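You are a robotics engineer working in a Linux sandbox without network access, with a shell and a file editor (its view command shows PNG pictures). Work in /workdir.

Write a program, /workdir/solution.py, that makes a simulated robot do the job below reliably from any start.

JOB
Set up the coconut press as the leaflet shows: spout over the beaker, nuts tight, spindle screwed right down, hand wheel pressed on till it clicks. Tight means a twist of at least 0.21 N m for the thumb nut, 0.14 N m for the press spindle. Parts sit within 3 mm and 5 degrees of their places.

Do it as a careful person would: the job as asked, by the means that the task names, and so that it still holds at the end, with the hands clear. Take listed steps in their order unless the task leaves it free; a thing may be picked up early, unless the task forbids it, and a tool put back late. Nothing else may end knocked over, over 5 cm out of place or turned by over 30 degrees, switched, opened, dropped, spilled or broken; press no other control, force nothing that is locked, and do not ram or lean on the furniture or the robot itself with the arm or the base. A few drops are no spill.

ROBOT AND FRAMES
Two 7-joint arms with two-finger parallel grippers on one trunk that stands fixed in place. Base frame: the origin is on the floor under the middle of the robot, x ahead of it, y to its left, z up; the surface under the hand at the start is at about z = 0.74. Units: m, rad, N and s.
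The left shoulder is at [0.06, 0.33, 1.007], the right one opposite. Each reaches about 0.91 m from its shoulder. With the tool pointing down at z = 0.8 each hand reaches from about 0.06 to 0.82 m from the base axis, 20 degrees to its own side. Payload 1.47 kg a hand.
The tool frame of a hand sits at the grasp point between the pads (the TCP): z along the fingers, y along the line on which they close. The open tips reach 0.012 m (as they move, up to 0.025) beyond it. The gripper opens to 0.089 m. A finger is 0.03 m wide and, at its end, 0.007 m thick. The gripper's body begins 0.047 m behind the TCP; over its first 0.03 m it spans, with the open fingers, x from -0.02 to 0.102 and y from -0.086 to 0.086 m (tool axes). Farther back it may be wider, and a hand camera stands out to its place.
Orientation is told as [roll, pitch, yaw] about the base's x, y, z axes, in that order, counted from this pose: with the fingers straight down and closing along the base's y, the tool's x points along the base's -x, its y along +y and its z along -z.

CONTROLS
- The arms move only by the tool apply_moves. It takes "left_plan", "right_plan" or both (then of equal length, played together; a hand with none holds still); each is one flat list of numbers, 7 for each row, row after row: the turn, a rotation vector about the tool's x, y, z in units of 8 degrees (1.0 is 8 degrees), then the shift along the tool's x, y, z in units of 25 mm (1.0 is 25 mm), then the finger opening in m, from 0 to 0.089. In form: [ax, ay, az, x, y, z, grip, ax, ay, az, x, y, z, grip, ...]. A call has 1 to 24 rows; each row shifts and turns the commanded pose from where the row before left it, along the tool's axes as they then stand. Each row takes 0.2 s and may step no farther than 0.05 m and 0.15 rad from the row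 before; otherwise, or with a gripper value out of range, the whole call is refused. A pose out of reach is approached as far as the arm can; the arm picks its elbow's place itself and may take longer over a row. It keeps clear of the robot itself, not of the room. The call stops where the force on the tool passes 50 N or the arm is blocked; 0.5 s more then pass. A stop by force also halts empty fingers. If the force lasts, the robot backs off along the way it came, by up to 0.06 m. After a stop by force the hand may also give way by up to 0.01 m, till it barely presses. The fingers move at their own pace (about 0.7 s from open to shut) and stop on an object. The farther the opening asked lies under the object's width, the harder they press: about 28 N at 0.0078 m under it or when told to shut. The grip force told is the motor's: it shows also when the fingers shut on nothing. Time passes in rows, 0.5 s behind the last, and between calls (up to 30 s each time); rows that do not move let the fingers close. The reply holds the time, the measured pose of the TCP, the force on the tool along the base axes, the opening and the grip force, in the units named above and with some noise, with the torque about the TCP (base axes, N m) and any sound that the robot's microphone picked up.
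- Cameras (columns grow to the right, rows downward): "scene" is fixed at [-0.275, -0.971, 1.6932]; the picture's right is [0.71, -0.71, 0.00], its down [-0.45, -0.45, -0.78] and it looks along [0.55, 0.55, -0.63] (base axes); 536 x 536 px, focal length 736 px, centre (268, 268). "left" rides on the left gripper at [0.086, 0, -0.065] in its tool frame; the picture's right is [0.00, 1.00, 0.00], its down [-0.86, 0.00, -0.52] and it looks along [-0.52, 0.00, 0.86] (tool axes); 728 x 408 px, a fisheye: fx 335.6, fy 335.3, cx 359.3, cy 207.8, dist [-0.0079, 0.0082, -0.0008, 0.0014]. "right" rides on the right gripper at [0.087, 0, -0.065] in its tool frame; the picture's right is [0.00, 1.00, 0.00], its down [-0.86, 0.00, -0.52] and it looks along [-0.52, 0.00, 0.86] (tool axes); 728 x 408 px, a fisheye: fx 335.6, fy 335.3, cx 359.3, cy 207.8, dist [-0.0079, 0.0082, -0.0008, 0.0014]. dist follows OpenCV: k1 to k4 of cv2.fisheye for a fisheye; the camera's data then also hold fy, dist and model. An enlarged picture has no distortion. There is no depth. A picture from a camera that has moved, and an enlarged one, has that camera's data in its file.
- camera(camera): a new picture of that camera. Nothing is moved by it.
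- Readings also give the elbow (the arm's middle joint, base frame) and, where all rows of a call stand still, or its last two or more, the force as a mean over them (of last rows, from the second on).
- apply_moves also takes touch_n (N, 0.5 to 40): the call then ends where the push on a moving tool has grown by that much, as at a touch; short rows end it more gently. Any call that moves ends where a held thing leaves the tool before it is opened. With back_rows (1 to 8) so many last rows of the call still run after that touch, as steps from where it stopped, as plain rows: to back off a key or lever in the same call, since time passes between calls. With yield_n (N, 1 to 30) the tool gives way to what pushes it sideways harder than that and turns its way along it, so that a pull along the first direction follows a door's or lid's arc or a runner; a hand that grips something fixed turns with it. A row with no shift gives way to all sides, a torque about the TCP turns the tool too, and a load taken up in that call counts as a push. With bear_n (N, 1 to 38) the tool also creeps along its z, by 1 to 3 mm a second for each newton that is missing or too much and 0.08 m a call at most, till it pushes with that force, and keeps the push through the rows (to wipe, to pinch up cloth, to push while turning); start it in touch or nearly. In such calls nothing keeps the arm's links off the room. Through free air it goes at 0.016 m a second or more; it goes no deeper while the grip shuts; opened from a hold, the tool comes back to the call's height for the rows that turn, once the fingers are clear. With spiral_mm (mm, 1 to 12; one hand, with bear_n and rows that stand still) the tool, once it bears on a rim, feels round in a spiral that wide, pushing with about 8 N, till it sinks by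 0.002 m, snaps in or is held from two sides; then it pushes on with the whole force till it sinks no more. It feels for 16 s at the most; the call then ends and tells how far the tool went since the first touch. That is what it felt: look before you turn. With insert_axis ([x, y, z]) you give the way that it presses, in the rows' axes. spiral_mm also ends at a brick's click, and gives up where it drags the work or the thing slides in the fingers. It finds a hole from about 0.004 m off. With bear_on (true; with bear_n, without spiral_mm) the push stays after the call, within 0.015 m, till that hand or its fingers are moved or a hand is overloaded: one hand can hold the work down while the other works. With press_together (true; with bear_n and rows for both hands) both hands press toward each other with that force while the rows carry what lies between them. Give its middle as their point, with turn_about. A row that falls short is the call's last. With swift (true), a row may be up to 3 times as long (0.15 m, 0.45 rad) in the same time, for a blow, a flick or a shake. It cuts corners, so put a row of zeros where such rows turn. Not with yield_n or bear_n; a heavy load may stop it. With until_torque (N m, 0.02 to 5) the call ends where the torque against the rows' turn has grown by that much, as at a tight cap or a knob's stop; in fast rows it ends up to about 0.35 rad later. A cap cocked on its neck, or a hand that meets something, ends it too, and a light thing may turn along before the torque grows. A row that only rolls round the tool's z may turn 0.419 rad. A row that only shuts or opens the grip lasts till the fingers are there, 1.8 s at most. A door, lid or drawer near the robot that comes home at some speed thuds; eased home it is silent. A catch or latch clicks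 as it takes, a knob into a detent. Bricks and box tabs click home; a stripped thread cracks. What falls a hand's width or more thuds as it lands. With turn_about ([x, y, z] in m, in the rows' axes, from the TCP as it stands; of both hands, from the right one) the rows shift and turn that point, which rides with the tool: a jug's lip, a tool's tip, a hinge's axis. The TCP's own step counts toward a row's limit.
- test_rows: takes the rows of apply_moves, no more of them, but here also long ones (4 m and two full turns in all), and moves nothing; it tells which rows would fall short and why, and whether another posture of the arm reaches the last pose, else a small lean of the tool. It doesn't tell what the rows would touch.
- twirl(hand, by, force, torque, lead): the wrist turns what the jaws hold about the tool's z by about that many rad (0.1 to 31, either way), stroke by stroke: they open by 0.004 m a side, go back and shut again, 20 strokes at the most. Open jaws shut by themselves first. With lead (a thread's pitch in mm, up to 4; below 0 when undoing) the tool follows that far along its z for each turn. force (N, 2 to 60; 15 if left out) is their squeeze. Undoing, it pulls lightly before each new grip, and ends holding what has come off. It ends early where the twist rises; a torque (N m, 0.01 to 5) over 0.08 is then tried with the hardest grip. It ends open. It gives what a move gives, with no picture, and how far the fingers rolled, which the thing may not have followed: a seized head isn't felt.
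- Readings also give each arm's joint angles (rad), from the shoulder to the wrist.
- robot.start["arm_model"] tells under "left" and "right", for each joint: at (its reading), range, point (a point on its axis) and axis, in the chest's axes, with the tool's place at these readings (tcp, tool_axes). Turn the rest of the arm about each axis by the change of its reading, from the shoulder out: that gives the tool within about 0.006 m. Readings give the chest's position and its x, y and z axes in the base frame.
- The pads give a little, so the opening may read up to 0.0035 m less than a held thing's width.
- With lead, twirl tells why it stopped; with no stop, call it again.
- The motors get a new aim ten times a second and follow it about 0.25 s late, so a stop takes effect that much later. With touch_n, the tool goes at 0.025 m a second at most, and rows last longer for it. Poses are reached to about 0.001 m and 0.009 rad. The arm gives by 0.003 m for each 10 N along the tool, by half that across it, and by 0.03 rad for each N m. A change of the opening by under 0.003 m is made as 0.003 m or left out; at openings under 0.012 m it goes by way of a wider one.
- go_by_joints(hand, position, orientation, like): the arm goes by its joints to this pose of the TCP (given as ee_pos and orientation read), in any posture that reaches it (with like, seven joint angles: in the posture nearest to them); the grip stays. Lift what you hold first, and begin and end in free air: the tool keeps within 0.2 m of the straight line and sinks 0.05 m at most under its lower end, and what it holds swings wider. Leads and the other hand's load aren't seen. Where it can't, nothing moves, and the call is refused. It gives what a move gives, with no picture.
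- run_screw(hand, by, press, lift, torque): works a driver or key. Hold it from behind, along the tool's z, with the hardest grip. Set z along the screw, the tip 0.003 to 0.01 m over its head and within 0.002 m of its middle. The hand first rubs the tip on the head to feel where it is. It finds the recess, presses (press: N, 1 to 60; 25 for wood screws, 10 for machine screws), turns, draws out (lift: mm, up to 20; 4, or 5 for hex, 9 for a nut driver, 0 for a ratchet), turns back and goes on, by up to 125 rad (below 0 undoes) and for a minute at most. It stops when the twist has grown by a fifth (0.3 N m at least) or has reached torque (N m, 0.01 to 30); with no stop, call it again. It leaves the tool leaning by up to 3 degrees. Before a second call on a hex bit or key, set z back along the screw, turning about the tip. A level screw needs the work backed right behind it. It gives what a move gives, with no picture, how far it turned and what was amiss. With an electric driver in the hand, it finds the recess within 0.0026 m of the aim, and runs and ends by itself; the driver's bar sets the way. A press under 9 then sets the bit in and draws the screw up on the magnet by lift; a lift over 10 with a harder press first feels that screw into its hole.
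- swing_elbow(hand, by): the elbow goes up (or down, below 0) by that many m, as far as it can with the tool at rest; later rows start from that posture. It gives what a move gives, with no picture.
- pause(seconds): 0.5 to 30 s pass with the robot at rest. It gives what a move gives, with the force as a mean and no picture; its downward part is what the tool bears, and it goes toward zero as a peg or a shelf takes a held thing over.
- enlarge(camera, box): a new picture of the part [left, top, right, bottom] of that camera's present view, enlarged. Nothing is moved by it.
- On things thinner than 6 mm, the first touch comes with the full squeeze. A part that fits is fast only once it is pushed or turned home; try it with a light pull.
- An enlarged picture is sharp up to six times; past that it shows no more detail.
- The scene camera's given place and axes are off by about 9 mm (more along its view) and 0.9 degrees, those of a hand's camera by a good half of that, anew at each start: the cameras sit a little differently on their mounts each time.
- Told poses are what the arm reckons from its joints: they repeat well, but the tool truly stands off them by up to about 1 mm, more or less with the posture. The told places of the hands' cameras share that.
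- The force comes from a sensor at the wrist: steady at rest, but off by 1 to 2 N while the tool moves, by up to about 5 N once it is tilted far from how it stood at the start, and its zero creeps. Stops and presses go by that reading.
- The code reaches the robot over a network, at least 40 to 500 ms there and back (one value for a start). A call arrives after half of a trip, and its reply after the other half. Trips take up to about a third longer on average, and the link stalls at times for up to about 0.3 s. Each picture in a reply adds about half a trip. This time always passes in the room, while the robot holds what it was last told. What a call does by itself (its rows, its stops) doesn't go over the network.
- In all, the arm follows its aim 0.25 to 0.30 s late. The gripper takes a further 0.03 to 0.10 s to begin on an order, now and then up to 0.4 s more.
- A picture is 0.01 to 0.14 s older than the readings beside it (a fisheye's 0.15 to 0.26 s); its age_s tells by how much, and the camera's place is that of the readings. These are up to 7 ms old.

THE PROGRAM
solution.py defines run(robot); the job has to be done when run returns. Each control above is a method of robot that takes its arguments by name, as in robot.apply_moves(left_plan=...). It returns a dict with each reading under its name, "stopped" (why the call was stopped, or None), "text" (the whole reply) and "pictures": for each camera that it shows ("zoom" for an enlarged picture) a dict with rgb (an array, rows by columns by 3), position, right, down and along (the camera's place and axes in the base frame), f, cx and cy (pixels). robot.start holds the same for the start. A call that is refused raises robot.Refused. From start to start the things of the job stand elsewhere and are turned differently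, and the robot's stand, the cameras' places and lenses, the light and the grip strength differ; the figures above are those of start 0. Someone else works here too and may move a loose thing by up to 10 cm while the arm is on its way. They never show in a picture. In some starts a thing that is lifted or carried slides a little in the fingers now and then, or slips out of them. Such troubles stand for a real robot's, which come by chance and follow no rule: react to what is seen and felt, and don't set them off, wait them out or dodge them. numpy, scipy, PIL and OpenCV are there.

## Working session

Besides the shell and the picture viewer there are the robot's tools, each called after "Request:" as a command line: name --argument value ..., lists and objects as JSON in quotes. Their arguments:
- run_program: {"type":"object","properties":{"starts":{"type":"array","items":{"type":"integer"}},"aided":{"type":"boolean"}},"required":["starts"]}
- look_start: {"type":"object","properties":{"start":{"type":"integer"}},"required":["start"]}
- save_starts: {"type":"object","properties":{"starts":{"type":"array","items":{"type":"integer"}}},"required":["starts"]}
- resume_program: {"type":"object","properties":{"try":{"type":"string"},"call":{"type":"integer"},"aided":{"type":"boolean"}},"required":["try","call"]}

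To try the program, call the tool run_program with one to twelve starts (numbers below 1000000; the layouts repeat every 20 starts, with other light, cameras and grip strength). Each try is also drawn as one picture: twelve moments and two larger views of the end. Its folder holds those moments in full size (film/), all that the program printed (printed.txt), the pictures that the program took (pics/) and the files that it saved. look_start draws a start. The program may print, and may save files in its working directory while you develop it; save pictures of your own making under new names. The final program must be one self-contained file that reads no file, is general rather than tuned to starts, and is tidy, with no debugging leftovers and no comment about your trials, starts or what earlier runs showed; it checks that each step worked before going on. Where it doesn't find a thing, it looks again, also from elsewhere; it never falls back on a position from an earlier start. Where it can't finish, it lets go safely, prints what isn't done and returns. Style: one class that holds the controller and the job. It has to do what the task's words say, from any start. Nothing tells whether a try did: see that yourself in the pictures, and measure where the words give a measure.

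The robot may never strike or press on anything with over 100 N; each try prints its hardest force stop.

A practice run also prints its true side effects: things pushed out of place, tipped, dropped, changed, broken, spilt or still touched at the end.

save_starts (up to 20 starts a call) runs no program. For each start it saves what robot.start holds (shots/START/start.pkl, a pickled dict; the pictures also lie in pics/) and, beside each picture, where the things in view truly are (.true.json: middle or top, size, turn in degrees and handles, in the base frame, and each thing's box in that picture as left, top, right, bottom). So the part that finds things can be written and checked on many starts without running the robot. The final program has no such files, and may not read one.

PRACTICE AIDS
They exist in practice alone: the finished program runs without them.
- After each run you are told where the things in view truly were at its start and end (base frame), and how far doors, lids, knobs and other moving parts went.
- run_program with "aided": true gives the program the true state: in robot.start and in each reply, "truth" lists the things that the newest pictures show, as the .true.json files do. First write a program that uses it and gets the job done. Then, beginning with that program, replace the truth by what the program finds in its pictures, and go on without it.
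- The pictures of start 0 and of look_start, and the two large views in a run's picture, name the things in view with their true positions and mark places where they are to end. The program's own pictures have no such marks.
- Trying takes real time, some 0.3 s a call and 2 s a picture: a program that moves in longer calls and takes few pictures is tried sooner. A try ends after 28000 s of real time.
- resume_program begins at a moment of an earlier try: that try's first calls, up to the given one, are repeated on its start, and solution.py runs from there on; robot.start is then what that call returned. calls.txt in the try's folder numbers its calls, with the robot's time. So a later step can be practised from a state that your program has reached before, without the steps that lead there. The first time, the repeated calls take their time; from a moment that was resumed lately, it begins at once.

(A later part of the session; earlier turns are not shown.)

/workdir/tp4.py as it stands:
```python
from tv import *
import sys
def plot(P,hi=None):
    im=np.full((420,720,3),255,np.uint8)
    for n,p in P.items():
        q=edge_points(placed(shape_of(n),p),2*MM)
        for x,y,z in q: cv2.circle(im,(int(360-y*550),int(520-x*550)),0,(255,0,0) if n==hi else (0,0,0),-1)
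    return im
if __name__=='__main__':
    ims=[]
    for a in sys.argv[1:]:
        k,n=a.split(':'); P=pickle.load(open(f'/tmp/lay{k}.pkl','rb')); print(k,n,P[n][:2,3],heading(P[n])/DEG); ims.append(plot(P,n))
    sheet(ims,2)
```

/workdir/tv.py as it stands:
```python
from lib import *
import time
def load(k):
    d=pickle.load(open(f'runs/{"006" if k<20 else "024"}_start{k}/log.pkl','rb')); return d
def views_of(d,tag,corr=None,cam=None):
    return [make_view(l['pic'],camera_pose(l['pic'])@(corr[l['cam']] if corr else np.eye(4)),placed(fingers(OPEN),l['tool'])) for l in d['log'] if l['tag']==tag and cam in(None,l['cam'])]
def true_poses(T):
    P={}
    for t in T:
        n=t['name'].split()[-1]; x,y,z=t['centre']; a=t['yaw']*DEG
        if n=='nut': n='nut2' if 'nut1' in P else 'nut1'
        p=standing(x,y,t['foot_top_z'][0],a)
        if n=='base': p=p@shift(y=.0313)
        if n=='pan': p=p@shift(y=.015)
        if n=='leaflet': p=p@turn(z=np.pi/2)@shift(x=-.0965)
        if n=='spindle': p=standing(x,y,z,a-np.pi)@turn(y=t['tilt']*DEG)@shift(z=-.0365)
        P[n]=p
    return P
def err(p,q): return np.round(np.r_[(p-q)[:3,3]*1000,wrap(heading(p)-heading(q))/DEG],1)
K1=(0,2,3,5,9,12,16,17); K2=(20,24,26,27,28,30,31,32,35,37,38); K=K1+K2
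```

Request:
run_program --starts '[230,232,233,234,236,237,238,239,240,241,242,243]'

```text
start 230: the program ran to its end; ended at 1797 s after 851 calls; force stops 0; side effects: none; picture: runs/048_start230/film.png
truly, at the start (base frame, m): coconut press base middle [0.545, 0.026, 0.838], turned -13.0 degrees; milk beaker middle [0.555, 0.194, 0.76], turned 169.0 degrees; spout pan middle [0.595, 0.333, 0.753], turned -169.0 degrees; press basket middle [0.439, 0.537, 0.771], turned -113.0 degrees; grated coconut cake middle [0.418, 0.387, 0.768], turned -99.0 degrees; pressing plate middle [0.333, 0.09, 0.759], turned -69.0 degrees; cross bar middle [0.634, -0.359, 0.75], turned -5.0 degrees; thumb nut middle [0.371, -0.304, 0.748], turned 57.0 degrees; thumb nut middle [0.458, -0.272, 0.748], turned 125.0 degrees; press spindle middle [0.381, -0.145, 0.752], turned 125.0 degrees; hand wheel middle [0.643, -0.271, 0.756], turned 84.0 degrees; spindle holder middle [0.525, -0.16, 0.755], turned -90.0 degrees; coconut dish middle [0.418, 0.387, 0.745], turned -99.0 degrees; leaflet middle [0.8, 0.135, 0.873], turned -88.0 degrees
truly, at the end (base frame, m): coconut press base middle [0.545, 0.026, 0.838], turned -13.0 degrees; milk beaker middle [0.53, -0.034, 0.775], turned 5.0 degrees; spout pan middle [0.549, 0.042, 0.819], turned -13.0 degrees; press basket middle [0.552, 0.057, 0.841], turned 126.0 degrees; pressing plate middle [0.552, 0.057, 0.877], turned -101.0 degrees; cross bar middle [0.552, 0.056, 0.912], turned -13.0 degrees; thumb nut middle [0.632, 0.038, 0.926], turned 125.0 degrees; thumb nut middle [0.472, 0.075, 0.926], turned 144.0 degrees; press spindle middle [0.552, 0.056, 0.933], turned -70.0 degrees; hand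 wheel middle [0.552, 0.056, 0.973], turned 116.0 degrees; coconut dish middle [0.418, 0.387, 0.745], turned -99.0 degrees
Trouble with the plate: stopped in row 4 (right hand): the held thing left the tool; the commanded pose is now the measured one.
Trouble with the first nut: stopped in row 16 (right hand): the held thing left the tool; the commanded pose is now the measured one.
Trouble with the first nut: the first nut is not where it was.
The press is set up.

start 232: the program ran to its end; ended at 1109 s after 571 calls; force stops 0; side effects: none; picture: runs/048_start232/film.png
truly, at the start (base frame, m): coconut press base middle [0.457, 0.026, 0.838], turned -10.0 degrees; milk beaker middle [0.399, 0.264, 0.76], turned 97.0 degrees; spout pan middle [0.558, 0.294, 0.753], turned -117.0 degrees; press basket middle [0.561, 0.47, 0.771], turned 47.0 degrees; grated coconut cake middle [0.376, 0.42, 0.768], turned -91.0 degrees; pressing plate middle [0.352, -0.176, 0.759], turned -90.0 degrees; cross bar middle [0.608, -0.293, 0.75], turned -63.0 degrees; thumb nut middle [0.365, -0.293, 0.748], turned 86.0 degrees; thumb nut middle [0.366, -0.4, 0.748], turned -33.0 degrees; press spindle middle [0.493, -0.171, 0.756], turned -70.0 degrees; hand wheel middle [0.499, -0.281, 0.756], turned -98.0 degrees; spindle holder middle [0.507, -0.146, 0.755], turned -84.0 degrees; leaflet middle [0.792, 0.085, 0.873], turned -98.0 degrees; coconut dish middle [0.376, 0.42, 0.745], turned -91.0 degrees
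truly, at the end (base frame, m): coconut press base middle [0.457, 0.026, 0.838], turned -10.0 degrees; milk beaker middle [0.446, -0.036, 0.775], turned 12.0 degrees; spout pan middle [0.461, 0.043, 0.819], turned -10.0 degrees; press basket middle [0.465, 0.057, 0.841], turned -39.0 degrees; grated coconut cake middle [0.464, 0.057, 0.834], turned -157.0 degrees; pressing plate middle [0.465, 0.057, 0.877], turned -85.0 degrees; cross bar middle [0.464, 0.057, 0.912], turned -10.0 degrees; thumb nut middle [0.382, 0.072, 0.926], turned 121.0 degrees; thumb nut middle [0.544, 0.042, 0.926], turned -88.0 degrees; press spindle middle [0.464, 0.057, 0.933], turned -70.0 degrees; hand wheel middle [0.464, 0.057, 0.973], turned -49.0 degrees; coconut dish middle [0.376, 0.42, 0.745], turned -91.0 degrees
The press is set up.

start 233: the program ran to its end; ended at 1868 s after 871 calls; force stops 0; side effects: none; picture: runs/048_start233/film.png
truly, at the start (base frame, m): coconut press base middle [0.438, -0.04, 0.838], turned -90.0 degrees; milk beaker middle [0.259, 0.173, 0.76], turned 61.0 degrees; spout pan middle [0.401, 0.157, 0.753], turned 108.0 degrees; press basket middle [0.596, 0.308, 0.771], turned -73.0 degrees; grated coconut cake middle [0.313, 0.329, 0.768], turned -102.0 degrees; pressing plate middle [0.272, -0.167, 0.759], turned 82.0 degrees; cross bar middle [0.558, -0.376, 0.75], turned -147.0 degrees; thumb nut middle [0.296, -0.296, 0.748], turned -80.0 degrees; thumb nut middle [0.294, -0.359, 0.748], turned -28.0 degrees; press spindle middle [0.403, -0.181, 0.752], turned 66.0 degrees; hand wheel middle [0.379, -0.471, 0.756], turned 60.0 degrees; leaflet middle [0.751, -0.006, 0.873], turned -94.0 degrees; spindle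 holder middle [0.439, -0.252, 0.755], turned -93.0 degrees; coconut dish middle [0.313, 0.329, 0.745], turned -102.0 degrees
truly, at the end (base frame, m): coconut press base middle [0.438, -0.04, 0.838], turned -90.0 degrees; milk beaker middle [0.377, -0.041, 0.775], turned 105.0 degrees; spout pan middle [0.456, -0.04, 0.819], turned -90.0 degrees; press basket middle [0.471, -0.041, 0.841], turned -89.0 degrees; pressing plate middle [0.471, -0.041, 0.877], turned 96.0 degrees; cross bar middle [0.47, -0.04, 0.912], turned -90.0 degrees; thumb nut middle [0.47, -0.122, 0.926], turned -79.0 degrees; thumb nut middle [0.47, 0.042, 0.926], turned 92.0 degrees; press spindle middle [0.47, -0.04, 0.933], turned -26.0 degrees; hand wheel middle [0.47, -0.04, 0.973], turned 121.0 degrees; coconut dish middle [0.313, 0.329, 0.745], turned -102.0 degrees; spindle holder middle [0.439, -0.252, 0.755], turned -93.0 degrees
Trouble with the second nut: stopped in row 9 (right hand): the held thing left the tool; the commanded pose is now the measured one.
Trouble with the second nut: stopped in row 14 (right hand): the held thing left the tool; the commanded pose is now the measured one.
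The press is set up.

start 234: the program ran to its end; ended at 1274 s after 628 calls; force stops 0; side effects: none; picture: runs/048_start234/film.png
truly, at the start (base frame, m): coconut press base middle [0.478, 0.042, 0.838], turned 44.0 degrees; milk beaker middle [0.333, 0.256, 0.76], turned -179.0 degrees; spout pan middle [0.501, 0.278, 0.753], turned -93.0 degrees; press basket middle [0.619, 0.477, 0.771], turned 83.0 degrees; grated coconut cake middle [0.4, 0.45, 0.768], turned -66.0 degrees; pressing plate middle [0.334, -0.451, 0.759], turned -9.0 degrees; cross bar middle [0.637, -0.306, 0.75], turned 134.0 degrees; thumb nut middle [0.377, -0.213, 0.748], turned 144.0 degrees; thumb nut middle [0.36, -0.294, 0.748], turned -116.0 degrees; press spindle middle [0.493, -0.287, 0.752], turned 1.0 degrees; hand wheel middle [0.432, -0.358, 0.756], turned -155.0 degrees; spindle holder middle [0.475, -0.16, 0.755], turned -90.0 degrees; coconut dish middle [0.4, 0.45, 0.745], turned -66.0 degrees; leaflet middle [0.792, 0.032, 0.873], turned -78.0 degrees
truly, at the end (base frame, m): coconut press base middle [0.478, 0.042, 0.838], turned 44.0 degrees; milk beaker middle [0.522, -0.002, 0.775], turned 136.0 degrees; spout pan middle [0.467, 0.055, 0.819], turned 45.0 degrees; press basket middle [0.457, 0.066, 0.841], turned 53.0 degrees; pressing plate middle [0.458, 0.065, 0.877], turned 109.0 degrees; cross bar middle [0.457, 0.066, 0.912], turned -136.0 degrees; thumb nut middle [0.398, 0.007, 0.926], turned 151.0 degrees; thumb nut middle [0.515, 0.122, 0.926], turned 154.0 degrees; press spindle middle [0.457, 0.066, 0.933], turned -132.0 degrees; hand wheel middle [0.457, 0.066, 0.973], turned -111.0 degrees; coconut dish middle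 [0.4, 0.45, 0.745], turned -66.0 degrees
Trouble with the second nut: the second nut is not where it was.
The press is set up.

start 236: the program ran to its end; ended at 1479 s after 709 calls; force stops 0; side effects: none; picture: runs/048_start236/film.png
truly, at the start (base frame, m): coconut press base middle [0.599, 0.025, 0.838], turned -27.0 degrees; milk beaker middle [0.411, 0.14, 0.76], turned -97.0 degrees; spout pan middle [0.669, 0.246, 0.753], turned 180.0 degrees; press basket middle [0.713, 0.447, 0.771], turned 3.0 degrees; grated coconut cake middle [0.531, 0.254, 0.768], turned -84.0 degrees; pressing plate middle [0.403, -0.139, 0.759], turned -84.0 degrees; cross bar middle [0.776, -0.303, 0.75], turned -132.0 degrees; thumb nut middle [0.432, -0.319, 0.748], turned 79.0 degrees; thumb nut middle [0.519, -0.439, 0.748], turned 127.0 degrees; press spindle middle [0.619, -0.14, 0.752], turned 153.0 degrees; hand wheel middle [0.505, -0.299, 0.756], turned 38.0 degrees; coconut dish middle [0.531, 0.254, 0.745], turned -84.0 degrees; spindle holder middle [0.575, -0.21, 0.755], turned -90.0 degrees
truly, at the end (base frame, m): coconut press base middle [0.599, 0.025, 0.838], turned -27.0 degrees; milk beaker middle [0.57, -0.031, 0.775], turned -93.0 degrees; spout pan middle [0.607, 0.04, 0.819], turned -27.0 degrees; press basket middle [0.614, 0.053, 0.841], turned -83.0 degrees; pressing plate middle [0.614, 0.053, 0.877], turned -80.0 degrees; cross bar middle [0.612, 0.053, 0.912], turned 153.0 degrees; thumb nut middle [0.54, 0.09, 0.926], turned -21.0 degrees; thumb nut middle [0.686, 0.016, 0.926], turned 10.0 degrees; press spindle middle [0.612, 0.053, 0.933], turned -63.0 degrees; hand wheel middle [0.612, 0.053, 0.973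], turned -170.0 degrees
Trouble with the spindle: the fingers didn't get around the spindle.
The press is set up.

start 237: the simulator could not run this start; take another

start 238: the program ran to its end; ended at 1322 s after 692 calls; force stops 0; side effects: none; picture: runs/048_start238/film.png
truly, at the start (base frame, m): coconut press base middle [0.552, 0.055, 0.838], turned -62.0 degrees; milk beaker middle [0.351, 0.047, 0.76], turned 114.0 degrees; spout pan middle [0.607, 0.286, 0.753], turned -88.0 degrees; press basket middle [0.72, 0.421, 0.771], turned 11.0 degrees; grated coconut cake middle [0.427, 0.294, 0.768], turned -88.0 degrees; pressing plate middle [0.372, -0.155, 0.759], turned -110.0 degrees; cross bar middle [0.649, -0.208, 0.75], turned 110.0 degrees; thumb nut middle [0.374, -0.264, 0.748], turned 143.0 degrees; thumb nut middle [0.446, -0.308, 0.748], turned -46.0 degrees; press spindle middle [0.543, -0.105, 0.752], turned -95.0 degrees; hand wheel middle [0.543, -0.297, 0.756], turned -59.0 degrees; coconut dish middle [0.427, 0.294, 0.745], turned -88.0 degrees; spindle holder middle [0.492, -0.157, 0.755], turned -58.0 degrees
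truly, at the end (base frame, m): coconut press base middle [0.552, 0.055, 0.838], turned -62.0 degrees; milk beaker middle [0.497, 0.025, 0.775], turned 97.0 degrees; spout pan middle [0.567, 0.064, 0.819], turned -62.0 degrees; press basket middle [0.581, 0.07, 0.841], turned -112.0 degrees; pressing plate middle [0.581, 0.071, 0.877], turned -66.0 degrees; cross bar middle [0.579, 0.07, 0.912], turned -62.0 degrees; thumb nut middle [0.619, -0.002, 0.926], turned 23.0 degrees; thumb nut middle [0.541, 0.142, 0.926], turned -145.0 degrees; press spindle middle [0.579, 0.07, 0.933], turned -34.0 degrees; hand wheel middle [0.579, 0.07, 0.973], turned -99.0 degrees; coconut dish middle [0.427, 0.294, 0.745], turned -88.0 degrees
Trouble with the second nut: stopped in row 4 (right hand): the held thing left the tool; the commanded pose is now the measured one.
Trouble with the wheel: stopped in row 1 (right hand): the held thing left the tool; the commanded pose is now the measured one.
The press is set up.

start 239: the program ran to its end; ended at 1529 s after 742 calls; force stops 0; side effects: none; picture: runs/048_start239/film.png
truly, at the start (base frame, m): coconut press base middle [0.573, 0.007, 0.838], turned 167.0 degrees; milk beaker middle [0.39, 0.122, 0.76], turned 125.0 degrees; spout pan middle [0.596, 0.221, 0.753], turned 4.0 degrees; press basket middle [0.724, 0.391, 0.771], turned 158.0 degrees; grated coconut cake middle [0.407, 0.272, 0.768], turned -109.0 degrees; pressing plate middle [0.387, -0.193, 0.759], turned -179.0 degrees; cross bar middle [0.68, -0.27, 0.75], turned 106.0 degrees; thumb nut middle [0.42, -0.288, 0.748], turned 65.0 degrees; thumb nut middle [0.385, -0.378, 0.748], turned -106.0 degrees; press spindle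 middle [0.525, -0.161, 0.752], turned -20.0 degrees; hand wheel middle [0.491, -0.385, 0.756], turned -99.0 degrees; spindle holder middle [0.525, -0.21, 0.755], turned -90.0 degrees; coconut dish middle [0.407, 0.272, 0.745], turned -109.0 degrees
truly, at the end (base frame, m): coconut press base middle [0.573, 0.007, 0.838], turned 167.0 degrees; milk beaker middle [0.587, 0.068, 0.775], turned 53.0 degrees; spout pan middle [0.569, -0.011, 0.819], turned 168.0 degrees; press basket middle [0.566, -0.025, 0.841], turned 68.0 degrees; pressing plate middle [0.567, -0.024, 0.877], turned -160.0 degrees; cross bar middle [0.566, -0.024, 0.912], turned 167.0 degrees; thumb nut middle [0.646, -0.042, 0.926], turned -45.0 degrees; thumb nut middle [0.486, -0.006, 0.926], turned -72.0 degrees; press spindle middle [0.566, -0.024, 0.933], turned -175.0 degrees; hand wheel middle [0.566, -0.024, 0.973], turned -63.0 degrees; coconut dish middle [0.407, 0.273, 0.745], turned -109.0 degrees
Trouble with the wheel: stopped in row 10 (right hand): the held thing left the tool; the commanded pose is now the measured one.
Trouble with the wheel: the wheel is not where it was.
The press is set up.

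start 240: the program ran to its end; ended at 1524 s after 697 calls; force stops 0; side effects: none; picture: runs/048_start240/film.png
truly, at the start (base frame, m): coconut press base middle [0.378, -0.11, 0.838], turned -42.0 degrees; milk beaker middle [0.292, 0.132, 0.76], turned -101.0 degrees; spout pan middle [0.455, 0.108, 0.753], turned -96.0 degrees; press basket middle [0.547, 0.294, 0.771], turned 39.0 degrees; grated coconut cake middle [0.376, 0.289, 0.768], turned -73.0 degrees; pressing plate middle [0.295, -0.317, 0.759], turned 149.0 degrees; cross bar middle [0.574, -0.465, 0.75], turned 68.0 degrees; thumb nut middle [0.313, -0.442, 0.748], turned 169.0 degrees; thumb nut middle [0.406, -0.4, 0.748], turned 8.0 degrees; press spindle middle [0.421, -0.33, 0.756], turned -33.0 degrees; hand wheel middle [0.457, -0.57, 0.756], turned 25.0 degrees; leaflet middle [0.727, -0.06, 0.873], turned -86.0 degrees; spindle holder middle [0.431, -0.303, 0.755], turned -100.0 degrees; coconut dish middle [0.376, 0.289, 0.745], turned -73.0 degrees
truly, at the end (base frame, m): coconut press base middle [0.378, -0.11, 0.838], turned -42.0 degrees; milk beaker middle [0.336, -0.156, 0.775], turned -107.0 degrees; spout pan middle [0.39, -0.099, 0.819], turned -42.0 degrees; press basket middle [0.4, -0.088, 0.841], turned 56.0 degrees; pressing plate middle [0.4, -0.088, 0.877], turned -121.0 degrees; cross bar middle [0.401, -0.087, 0.912], turned -43.0 degrees; thumb nut middle [0.339, -0.032, 0.926], turned -124.0 degrees; thumb nut middle [0.46, -0.142, 0.926], turned 15.0 degrees; press spindle middle [0.401, -0.087, 0.933], turned 155.0 degrees; hand wheel middle [0.401, -0.087, 0.973], turned 88.0 degrees; spindle holder middle [0.431, -0.303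, 0.755], turned -100.0 degrees; coconut dish middle [0.376, 0.289, 0.745], turned -73.0 degrees
Trouble with the spindle: stopped in row 6 (right hand): the held thing left the tool; the commanded pose is now the measured one.
The press is set up.

start 241: the program ran to its end; ended at 1008 s after 544 calls; force stops 0; side effects: none; picture: runs/048_start241/film.png
truly, at the start (base frame, m): coconut press base middle [0.497, 0.034, 0.838], turned -84.0 degrees; milk beaker middle [0.295, 0.129, 0.76], turned 32.0 degrees; spout pan middle [0.477, 0.237, 0.753], turned -70.0 degrees; press basket middle [0.525, 0.417, 0.771], turned -145.0 degrees; grated coconut cake middle [0.326, 0.392, 0.768], turned -93.0 degrees; pressing plate middle [0.302, -0.145, 0.759], turned 150.0 degrees; cross bar middle [0.548, -0.291, 0.75], turned 60.0 degrees; thumb nut middle [0.332, -0.252, 0.748], turned -173.0 degrees; thumb nut middle [0.307, -0.437, 0.748], turned 38.0 degrees; press spindle middle [0.33, -0.021, 0.752], turned -116.0 degrees; hand wheel middle [0.394, -0.33, 0.756], turned -144.0 degrees; spindle holder middle [0.425, -0.21, 0.755], turned -90.0 degrees; coconut dish middle [0.326, 0.392, 0.745], turned -93.0 degrees
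truly, at the end (base frame, m): coconut press base middle [0.497, 0.034, 0.838], turned -84.0 degrees; milk beaker middle [0.435, 0.027, 0.775], turned -23.0 degrees; spout pan middle [0.514, 0.035, 0.819], turned -84.0 degrees; press basket middle [0.529, 0.037, 0.841], turned -154.0 degrees; pressing plate middle [0.53, 0.037, 0.877], turned 171.0 degrees; cross bar middle [0.529, 0.037, 0.912], turned 96.0 degrees; thumb nut middle [0.52, 0.118, 0.926], turned 120.0 degrees; thumb nut middle [0.537, -0.045, 0.926], turned 136.0 degrees; press spindle middle [0.529, 0.037, 0.933], turned -139.0 degrees; hand wheel middle [0.529, 0.037, 0.973], turned -109.0 degrees; coconut dish middle [0.326, 0.393, 0.745], turned -93.0 degrees
The press is set up.

start 242: the program ran to its end; ended at 1013 s after 555 calls; force stops 0; side effects: none; picture: runs/048_start242/film.png
truly, at the start (base frame, m): coconut press base middle [0.401, 0.006, 0.838], turned 104.0 degrees; milk beaker middle [0.331, 0.232, 0.76], turned -166.0 degrees; spout pan middle [0.505, 0.271, 0.753], turned -18.0 degrees; press basket middle [0.485, 0.445, 0.771], turned -172.0 degrees; grated coconut cake middle [0.339, 0.358, 0.768], turned -83.0 degrees; pressing plate middle [0.34, -0.312, 0.759], turned -170.0 degrees; cross bar middle [0.567, -0.134, 0.75], turned 93.0 degrees; thumb nut middle [0.248, -0.192, 0.748], turned -66.0 degrees; thumb nut middle [0.303, -0.446, 0.748], turned 24.0 degrees; press spindle middle [0.482, -0.205, 0.752], turned -76.0 degrees; hand wheel middle [0.454, -0.4, 0.756], turned -32.0 degrees; spindle holder middle [0.425, -0.21, 0.755], turned -90.0 degrees; leaflet middle [0.728, 0.021, 0.873], turned -83.0 degrees; coconut dish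 middle [0.339, 0.358, 0.745], turned -83.0 degrees
truly, at the end (base frame, m): coconut press base middle [0.401, 0.006, 0.838], turned 104.0 degrees; milk beaker middle [0.463, 0.021, 0.775], turned -139.0 degrees; spout pan middle [0.385, 0.002, 0.819], turned 104.0 degrees; press basket middle [0.37, -0.001, 0.841], turned 172.0 degrees; pressing plate middle [0.371, -0.001, 0.877], turned -110.0 degrees; cross bar middle [0.371, -0.001, 0.912], turned 104.0 degrees; thumb nut middle [0.39, -0.081, 0.926], turned -50.0 degrees; thumb nut middle [0.351, 0.078, 0.926], turned 99.0 degrees; press spindle middle [0.371, -0.001, 0.933], turned 49.0 degrees; hand wheel middle [0.371, -0.001, 0.973], turned 27.0 degrees; coconut dish middle [0.339, 0.358, 0.745], turned -83.0 degrees
The press is set up.

start 243: the program ran to its end; ended at 1171 s after 591 calls; force stops 0; side effects: none; picture: runs/048_start243/film.png
truly, at the start (base frame, m): coconut press base middle [0.598, -0.03, 0.838], turned -180.0 degrees; milk beaker middle [0.378, 0.148, 0.76], turned 92.0 degrees; spout pan middle [0.568, 0.196, 0.753], turned 98.0 degrees; press basket middle [0.672, 0.443, 0.771], turned 109.0 degrees; grated coconut cake middle [0.525, 0.357, 0.768], turned -80.0 degrees; pressing plate middle [0.417, 0.015, 0.759], turned -124.0 degrees; cross bar middle [0.75, -0.375, 0.75], turned -147.0 degrees; thumb nut middle [0.463, -0.363, 0.748], turned 110.0 degrees; thumb nut middle [0.524, -0.458, 0.748], turned -48.0 degrees; press spindle middle [0.572, -0.182, 0.752], turned 16.0 degrees; hand wheel middle [0.368, -0.182, 0.756], turned -41.0 degrees; spindle holder middle [0.525, -0.26, 0.755], turned -90.0 degrees
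truly, at the end (base frame, m): coconut press base middle [0.598, -0.03, 0.838], turned -180.0 degrees; milk beaker middle [0.598, 0.032, 0.775], turned 33.0 degrees; spout pan middle [0.598, -0.047, 0.819], turned -180.0 degrees; press basket middle [0.598, -0.062, 0.841], turned 110.0 degrees; pressing plate middle [0.598, -0.062, 0.877], turned -121.0 degrees; cross bar middle [0.597, -0.062, 0.912], turned -180.0 degrees; thumb nut middle [0.516, -0.062, 0.926], turned 142.0 degrees; thumb nut middle [0.68, -0.061, 0.926], turned -137.0 degrees; press spindle middle [0.597, -0.062, 0.933], turned 81.0 degrees; hand wheel middle [0.597, -0.062, 0.973], turned -41.0 degrees; coconut dish middle [0.525, 0.357, 0.745], turned -80.0 degrees; spindle holder middle [0.525, -0.26, 0.755], turned -90.0 degrees
Trouble with the first nut: the first nut is not where it was.
The press is set up.
```

```bash
cd /workdir; cat /tmp/a.txt /tmp/b.txt | grep -c .; grep -a FAIL /tmp/a.txt /tmp/b.txt; cat /tmp/a.txt /tmp/b.txt | grep -av '^[0-9]*: base \[[^]]*\] [-0-9]*\( spin .. ...RELAY\)\?$'
```

```text
100
/tmp/b.txt:195: base [0.49 0.03] 102 [bar FAIL] spin r4 3.5RELAY
/tmp/b.txt:197: base [ 0.47 -0.03] 108 [cake FAIL]
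123: base [ 0.61 -0.04] -101 bar r0 4.5 spin r1 3.1RELAY
132: base [0.43 0.03] 88 spin r0 7.2
135: base [ 0.49 -0.  ] 144 pan l4 0.7RELAY spin r5 3.6RELAY
136: base [ 0.62 -0.04] -138 pan l2 0.9RELAY spin r4 3.8RELAY
176: base [0.58 0.  ] 155 pan l4 0.8RELAY spin r1 2.5RELAY
185: base [0.61 0.15] -50 bar r0 1.3RELAY
186: base [ 0.51 -0.09] 134 pan l5 0.8RELAY spin r4 3.5RELAY
188: base [ 0.48 -0.1 ] 121 pan l2 1.1RELAY
195: base [0.49 0.03] 102 [bar FAIL] spin r4 3.5RELAY
197: base [ 0.47 -0.03] 108 [cake FAIL]
```

```bash
cd /workdir; ls /tmp/lay195.pkl /tmp/lay197.pkl; ls runs/048_start230/pics | wc -l; cat st.sh raw.sh; ./st.sh 048_start230 "place first nut" "screw first nut" | cut -c1-170; ./st.sh 048_start239 "place wheel" | cut -c1-170
```

```text
/tmp/lay195.pkl
/tmp/lay197.pkl
270
#!/bin/bash
# st.sh run from-pattern [to-pattern]
for d in runs/$1*; do echo "== $d"; grep -v '^  ' $d/log.txt | sed 's/ true \[[^]]*\]//; s/ lean 0.0\/0//; s/ ([0-9.]*s)$//' | awk -v a="${2:-.}" -v b="${3:-@@@}" '$0~a{f=1} f&&$0~b{exit} f' | cut -c1-170; done
#!/bin/bash
# raw.sh run from to
awk -v a=$2 -v b=$3 '{n=$1; sub("#","",n); if(n+0>=a && n+0<=b) print}' runs/$1/log.txt | grep -v " enlarge " | sed 's/stopped in row \([0-9]*\) ([a-z]* hand): the force on the tool changed by as much as was asked[^}]*/touch \1/; s/ J \[[^]]*\]//; s/ apply / /' | cut -c1-${4:-230}
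== runs/048_start230
#309 t614/652 > place first nut
#309 < plan first nut right grasp 1 cost 1.48 take 135 give 45 
#315 < measure first nut 0.56 at [ 371.6 -304.7    0. ] lean 0.0
#318 < measure first nut 0.72 at [ 371.4 -304.5    0. ] lean 0.0
#322 !! place stopped in row 16 (right hand): the held thing left the tool; the commanded pose is now the measured one
#322 t646/677 > free_hand 
#327 t658/683 > look_around first nut
#355 < look_around at [551.8  56.5   0. ] lean 0.0
#355 t698/719 > place first nut
#355 t698/719 > find_again first nut
#368 < inspect 0.01 at [ 551.5 -219.9] tilt 90 at [ 538.5 -214.3   14.4] lean 90.0
#391 < inspect 0.67 at [ 490.1 -281.7] tilt 180 at [ 490.2 -282.    16. ] lean 0.0
#391 < plan first nut right grasp 20 cost 2.21 take 45 give 90 RELAY [ 532.9 -346.1  758.4]90
#398 !! measure the first nut is not where it was
#398 !! place the first nut is not where it was
#398 t824/833 > free_hand 
#403 t838/841 > look_around first nut
#431 < look_around at [551.8  56.5   0. ] lean 0.0
#431 t878/871 > place first nut
#431 t878/871 > find_again first nut
#443 < inspect 0.05 at [ 490.2 -282. ] tilt 97 at [ 488.7 -270.4   15.6] lean 82.6
#466 < inspect 0.75 at [ 572.5 -235.3] tilt 180 at [ 572.7 -235.5   16. ] lean 0.0
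#466 < plan first nut right grasp 20 cost 2.30 take 120 give 90 RELAY [ 532.9 -346.1  758.4]90
#472 < measure first nut 0.62 at [ 572.5 -236.4   16. ] lean 0.0
#475 < measure first nut 0.77 at [ 572.6 -235.5   16. ] lean 0.0
#484 t1024/1024 > find_again first nut
#493 < inspect 0.44 at [ 537.9 -341.7] tilt 90 at [ 531.3 -345.    14.4] lean 90.0
#515 < inspect 0.42 at [ 541.1 -335. ] tilt 90 at [ 531.8 -344.3   14.4] lean 90.0
#515 < plan first nut right grasp 35 cost 0.86 take -75 give -105 RELAY [ 536.5 -335.5  744.5]30
#521 < measure first nut 0.78 at [ 531.  -344.7   14.4] lean 90.0
#524 < measure first nut 0.69 at [ 530.7 -345.    14.4] lean 90.0
#533 t1138/1135 > find_again first nut
#543 < inspect 0.66 at [ 539.4 -337.7] tilt 0 at [ 537.1 -332.3    0. ] lean 0.0
#543 < plan first nut right grasp 1 cost 1.31 take -60 give 45 
#549 < measure first nut 0.64 at [ 537.2 -331.8    0. ] lean 0.0
#552 < measure first nut 0.73 at [ 537.  -331.8    0. ] lean 0.0
#559 < measure_hold first nut 0.62 slid [-0.2  0.1 -1.1] [-0.  0. -0.] at [630.8  37.6 217.6] lean 0.2
#559 < measure base 0.58 at [552.   56.4   0. ] lean 0.0
#562 < measure_hold first nut 0.59 slid [-0.2 -0.2 -0.4] [-0. -0. -0.] at [632.2  37.7 204.4] lean 0.2
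#562 < measure base 0.58 at [552.1  56.5   0. ] lean 0.0
#564 < sink 0.1
#568 < is_seated first nut True off [-0.7 -0.1  0. ] ['0.72 z185.3 l0.0', '0.74 z186.7 l2.4'] at [631.3  37.7 185.3] lean 0.0
== runs/048_start239
#547 t1097/1249 > place wheel
#547 < plan wheel right grasp 0 cost 0.87 take 0 give -135 
#553 < measure wheel 0.68 at [ 491.5 -384.8    0. ] lean 0.0
#556 < measure wheel 0.52 at [ 491.8 -385.     0. ] lean 0.0
#560 !! place stopped in row 10 (right hand): the held thing left the tool; the commanded pose is now the measured one
#560 t1129/1275 > free_hand 
#565 t1141/1281 > look_around wheel
#594 < look_around at [566.9 -24.7   0. ] lean 0.0
#594 t1183/1310 > place wheel
#594 t1183/1310 > find_again wheel
#607 < inspect 0.01 at [ 609.5 -190.1] tilt 0 at [ 610.5 -201.     0. ] lean 0.0
#630 < inspect 0.59 at [ 575.1 -255.4] tilt 0 at [ 573.7 -254.9    0. ] lean 0.0
#630 < plan wheel right grasp 0 cost 0.64 take 0 give -135 
#635 < measure wheel 0.64 at [ 574.4 -254.1    0. ] lean 0.0
#638 !! measure the wheel is not where it was
#638 !! place the wheel is not where it was
#638 t1304/1412 > free_hand 
#642 t1315/1418 > look_around wheel
#670 < look_around at [566.9 -24.7   0. ] lean 0.0
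#670 t1354/1447 > place wheel
#670 t1354/1447 > find_again wheel
#683 < inspect 0.04 at [ 574.4 -254.1] tilt 0 at [ 562.3 -260.6    0. ] lean 0.0
#706 < inspect 0.61 at [ 505.8 -284. ] tilt 0 at [ 505.1 -282.8    0. ] lean 0.0
#706 < plan wheel right grasp 0 cost 0.83 take 15 give -135 
#711 < measure wheel 0.65 at [ 505.9 -282.2    0. ] lean 0.0
#714 < measure wheel 0.54 at [ 506.2 -282.1    0. ] lean 0.0
#721 < measure_hold wheel 0.47 slid [-0.2 -0.4  0.7] [ 0. -0.  0.] at [566.5 -22.2 250.9] lean 0.1
#721 < measure bar 0.81 at [565.7 -23.6 162. ] lean 0.0
#724 < measure_hold wheel 0.59 slid [-1.3 -0.5  1.2] [0.  0.4 0. ] at [565.  -24.2 238.5] lean 0.5
#724 < measure bar 0.80 at [565.9 -23.6 162. ] lean 0.0
#726 < sink 0.8
#730 < is_seated wheel True off [-0.2  0.1  0. ] ['0.59 z216.5 l0.0', '0.66 z218.5 l0.4'] at [565.6 -23.5 216.5] lean 0.0
#730 t1499/1572 > press_home 
#738 t1519/1593 > free_hand 
```

```bash
cd /workdir && sed -n '/place spindle/,/look_around/p' runs/048_start236/log.txt | head -40 | cut -c1-250
```

```text
#491 t1008/1127 > place spindle
#491 t1008/1127 > find_again spindle
  #492 t1009 apply r  p [539.6  89.6 299.3] o [0.0, 0.004, -0.707] F [0.1, 0.1, -0.2] M [0.0, 0.0, 0.0] g 49.6 0.1 J [ 0.4  0.7  0.7  0.9 -0.5  1.6 -1.5] 
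  #493 t1012 apply r  p [ 610.2 -118.2  300.7] o [0.004, -0.002, -1.318] F [0.2, 0.1, -0.1] M [-0.01, 0.03, 0.0] g 49.6 0.1 J [-0.1  0.5  0.7  1.3 -0.3  1.5 -1.3] 
  #494 t1014 apply r  p [ 610.  -117.8  300.6] o [0.004, -0.002, -1.316] F [0.2, 0.2, -0.5] M [-0.03, 0.03, 0.0] g 88.4 0.1 J [-0.1  0.5  0.7  1.3 -0.3  1.5 -1.3] 
  #496 enlarge {'camera': 'right', 'box': [268, 29, 448, 209]}
  #497 t1021 apply r  p [ 603.9 -139.3  300.7] o [0.0, 0.002, 1.89] F [0.1, -0.1, -0.2] M [0.01, 0.01, 0.0] g 88.8 0.0 J [ 0.2  0.4  0.2  1.4 -0.1  1.4  1.6] 
  #498 t1024 apply r  p [ 600.  -148.   300.5] o [0.0, -0.002, 0.609] F [0.1, 0.3, -0.6] M [-0.04, 0.01, 0.0] g 88.8 0.1 J [ 0.3  0.3  0.1  1.4 -0.   1.4  2.9] 
  #499 t1025 apply r  p [ 600.  -148.   300.3] o [0.0, -0.002, 0.609] F [0.1, 0.4, -0.4] M [-0.05, 0.0, 0.0] g 88.8 0.0 J [ 0.3  0.3  0.1  1.4 -0.   1.4  2.9] 
  #501 enlarge {'camera': 'right', 'box': [269, 30, 449, 210]}
#501 < inspect 0.33 at [ 616.4 -136.3] tilt 81 at [ 586.7 -122.8    5.8] lean 81.0 (4.4s)
#501 < plan spindle right grasp 1 cost 2.49 take 0 give -90 RELAY [414.4 -96.4 746.8]81 (4.3s)
  #502 t1036 apply r  p [ 600.  -147.7  299.4] o [0.0, -0.002, 0.609] F [-0.1, 0.2, -0.1] M [-0.01, -0.02, 0.01] g 42.0 0.1 J [ 0.3  0.3  0.1  1.4 -0.   1.4  2.9] 
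  #503 t1042 apply r  p [ 619.1 -146.5  298.8] o [0.0, 0.002, -2.559] F [-0.1, 0.1, 0.2] M [-0.01, -0.03, 0.0] g 42.0 0.1 J [-0.   0.4  0.5  1.3 -0.2  1.4 -0.1] 
  #504 t1046 apply r  p [ 632.3 -145.4  300.1] o [0.0, -0.003, -0.478] F [0.0, 0.2, -0.6] M [-0.03, 0.0, 0.0] g 42.0 0.1 J [-0.2  0.6  0.8  1.2 -0.4  1.5 -2.1] 
  #505 t1049 apply r  p [ 631.7 -146.4  104.1] o [-0.003, -0.002, -0.48] F [-0.3, 0.1, -0.2] M [-0.01, -0.05, 0.0] g 42.0 0.0 J [-0.3  0.7  0.7  1.6 -0.5  1.  -2. ] 
  #507 enlarge {'camera': 'right', 'box': [255, 59, 462, 266]}
#507 < measure spindle 0.45 at [ 587.2 -123.3    5.8] lean 81.0 (0.4s)
  #508 t1055 apply r {'touch_n': 4} p [ 632.4 -146.    29.3] o [-0.004, -0.002, -0.471] F [0.0, -0.2, 0.2] M [0.04, -0.01, 0.01] g 42.0 0.1 J [-0.2  0.8  0.7  1.6 -0.6  0.9 -2. ] 
  #510 enlarge {'camera': 'right', 'box': [222, 112, 491, 381]}
#510 < measure spindle 0.45 at [ 588.  -123.4    5.8] lean 81.0 (0.5s)
  #511 t1059 apply r  p [ 632.4 -146.    29.3] o [-0.004, -0.002, -0.471] F [0.0, -0.3, 0.3] M [0.06, 0.01, 0.0] g 26.8 27.8 J [-0.2  0.8  0.7  1.6 -0.6  0.9 -2. ] 
  #512 t1060 apply r {'touch_n': 12} p [ 632.1 -146.2   34. ] o [-0.004, -0.002, -0.471] F [0.0, -0.1, -1.2] M [0.01, -0.02, 0.01] g 26.8 28.1 J [-0.2  0.8  0.7  1.6 -0.6  0.9 -2. ] 
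  #513 t1062 apply r  p [ 632.5 -146.2   64.3] o [-0.004, -0.002, -0.471] F [0.1, -0.2, -1.5] M [0.04, 0.0, 0.0] g 26.8 27.5 J [-0.2  0.8  0.7  1.6 -0.6  1.  -2. ] 
  #514 t1065 apply r  p [ 449.3 -131.    65.6] o [0.0, 0.002, -0.791] F [0.2, 0.1, -1.6] M [-0.01, 0.02, 0.0] g 26.8 27.8 J [-0.4  0.3  0.9  2.3 -0.3  0.7 -1.6] 
  #515 t1068 apply r {'touch_n': 4} p [ 449.8 -131.4   29. ] o [0.0, 0.002, -0.791] F [0.0, 0.5, -1.3] M [-0.07, -0.01, 0.0] g 26.8 28.2 J [-0.3  0.4  0.8  2.3 -0.5  0.6 -1.5] 
  #516 t1069 apply r  p [ 449.8 -131.4   29. ] o [0.0, 0.002, -0.791] F [-0.1, 0.2, 0.1] M [-0.02, -0.03, 0.0] g 41.6 0.1 J [-0.3  0.4  0.8  2.3 -0.5  0.6 -1.5] 
  #517 t1072 apply r  p [ 449.3 -130.9  104. ] o [0.0, 0.002, -0.791] F [0.0, 0.0, -0.4] M [0.02, 0.0, -0.01] g 41.6 0.0 J [-0.5  0.1  1.   2.3 -0.2  0.7 -1.8] 
#517 t1072/1178 > find_again spindle
  #518 t1075 apply r  p [ 450.  -131.8  300.5] o [0.0, 0.002, -0.789] F [-0.3, 0.1, -0.6] M [-0.01, -0.05, 0.0] g 41.6 0.0 J [-0.5 -0.2  0.9  2.   0.2  1.3 -2. ] 
  #519 t1077 apply r  p [440.4 -98.3 300.2] o [-0.002, 0.0, -1.752] F [0.0, -0.3, -0.4] M [0.05, -0.01, 0.0] g 41.6 0.2 J [-0.7 -0.3  1.1  1.9  0.3  1.3 -1.1] 
  #520 t1079 apply r  p [440.3 -98.3 300. ] o [-0.002, 0.0, -1.751] F [0.0, 0.0, -0.2] M [0.01, -0.01, 0.0] g 88.8 0.1 J [-0.7 -0.3  1.1  1.9  0.3  1.3 -1.1] 
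  #522 enlarge {'camera': 'right', 'box': [269, 31, 449, 211]}
  #523 t1085 apply r  p [ 417.2 -121.6  300.2] o [0.0, 0.0, 0.171] F [-0.2, 0.3, -0.3] M [-0.03, -0.03, 0.0] g 88.8 0.1 J [-0.3 -0.3  0.7  2.1  0.2  1.3 -3. ] 
  #524 t1086 apply r  p [ 417.3 -121.5  300.2] o [0.0, 0.0, 0.171] F [-0.4, 0.2, -0.3] M [-0.02, -0.06, 0.01] g 88.8 0.1 J [-0.3 -0.3  0.7  2.1  0.2  1.3 -3. ] 
  #526 enlarge {'camera': 'right', 'box': [269, 30, 449, 210]}
#526 < inspect 0.28 at [ 436.6 -118.1] tilt 81 at [411.4 -97.2   5.8] lean 81.0 (4.0s)
#526 < plan spindle right grasp 0 cost 0.70 take 0 give 120  (1.1s)
  #527 t1094 apply r  p [ 417.2 -121.5  300.2] o [0.0, 0.0, 0.171] F [-0.2, 0.2, -0.3] M [-0.03, -0.03, 0.0] g 42.4 0.1 J [-0.3 -0.3  0.7  2.1  0.2  1.3 -3. ] 
  #528 t1097 apply r  p [ 468.6 -162.4  300. ] o [0.004, 0.454, -0.854] F [-0.1, 0.0, -0.5] M [0.06, 0.01, 0.0] g 42.4 0.1 J [-0.4  0.   0.6  1.8  0.4  1.5 -2.2] 
```

```bash
cd /workdir && ./raw.sh 048_start236 529 537 200; ./st.sh 048_start236 "!! place" "screw spindle" | cut -c1-150; python tp4.py 195:bar 197:cake
```

```text
  #529 t1100 r  p [ 468.  -162.1   97.2] o [0.0, 0.457, -0.852] F [-0.1, -0.1, -0.4] M [0.07, -0.01, -0.01] g 42.4 0.1 
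#531 < measure spindle 0.31 at [411.2 -96.9   5.8] lean 81.0 (0.4s)
  #532 t1106 r {'touch_n': 4} p [ 446.  -137.2   29.5] o [0.002, 0.455, -0.852] F [-0.1, -0.3, -0.3] M [0.09, 0.0, -0.01] g 42.4 0.0 
#534 < measure spindle 0.30 at [411.7 -97.    5.8] lean 81.0 (0.4s)
  #535 t1109 r  p [ 446.2 -137.4   29.9] o [0.002, 0.455, -0.852] F [-0.2, 0.0, -0.1] M [0.05, -0.03, -0.01] g 26.4 28.2 
  #536 t1111 r {'touch_n': 12} p [ 446.1 -137.3   34.5] o [0.002, 0.455, -0.852] F [-0.3, -0.1, -1.7] M [0.06, -0.03, -0.02] g 26.4 27.9 
  #537 t1112 r  p [ 454.6 -147.5   61.6] o [0.002, 0.455, -0.852] F [0.0, 0.0, -1.6] M [0.04, 0.0, 0.0] g 26.4 27.8 
== runs/048_start236
195 bar [ 0.7745 -0.2853] 104.24554013339505
197 cake [0.2562 0.2528] -177.1360932398771
```

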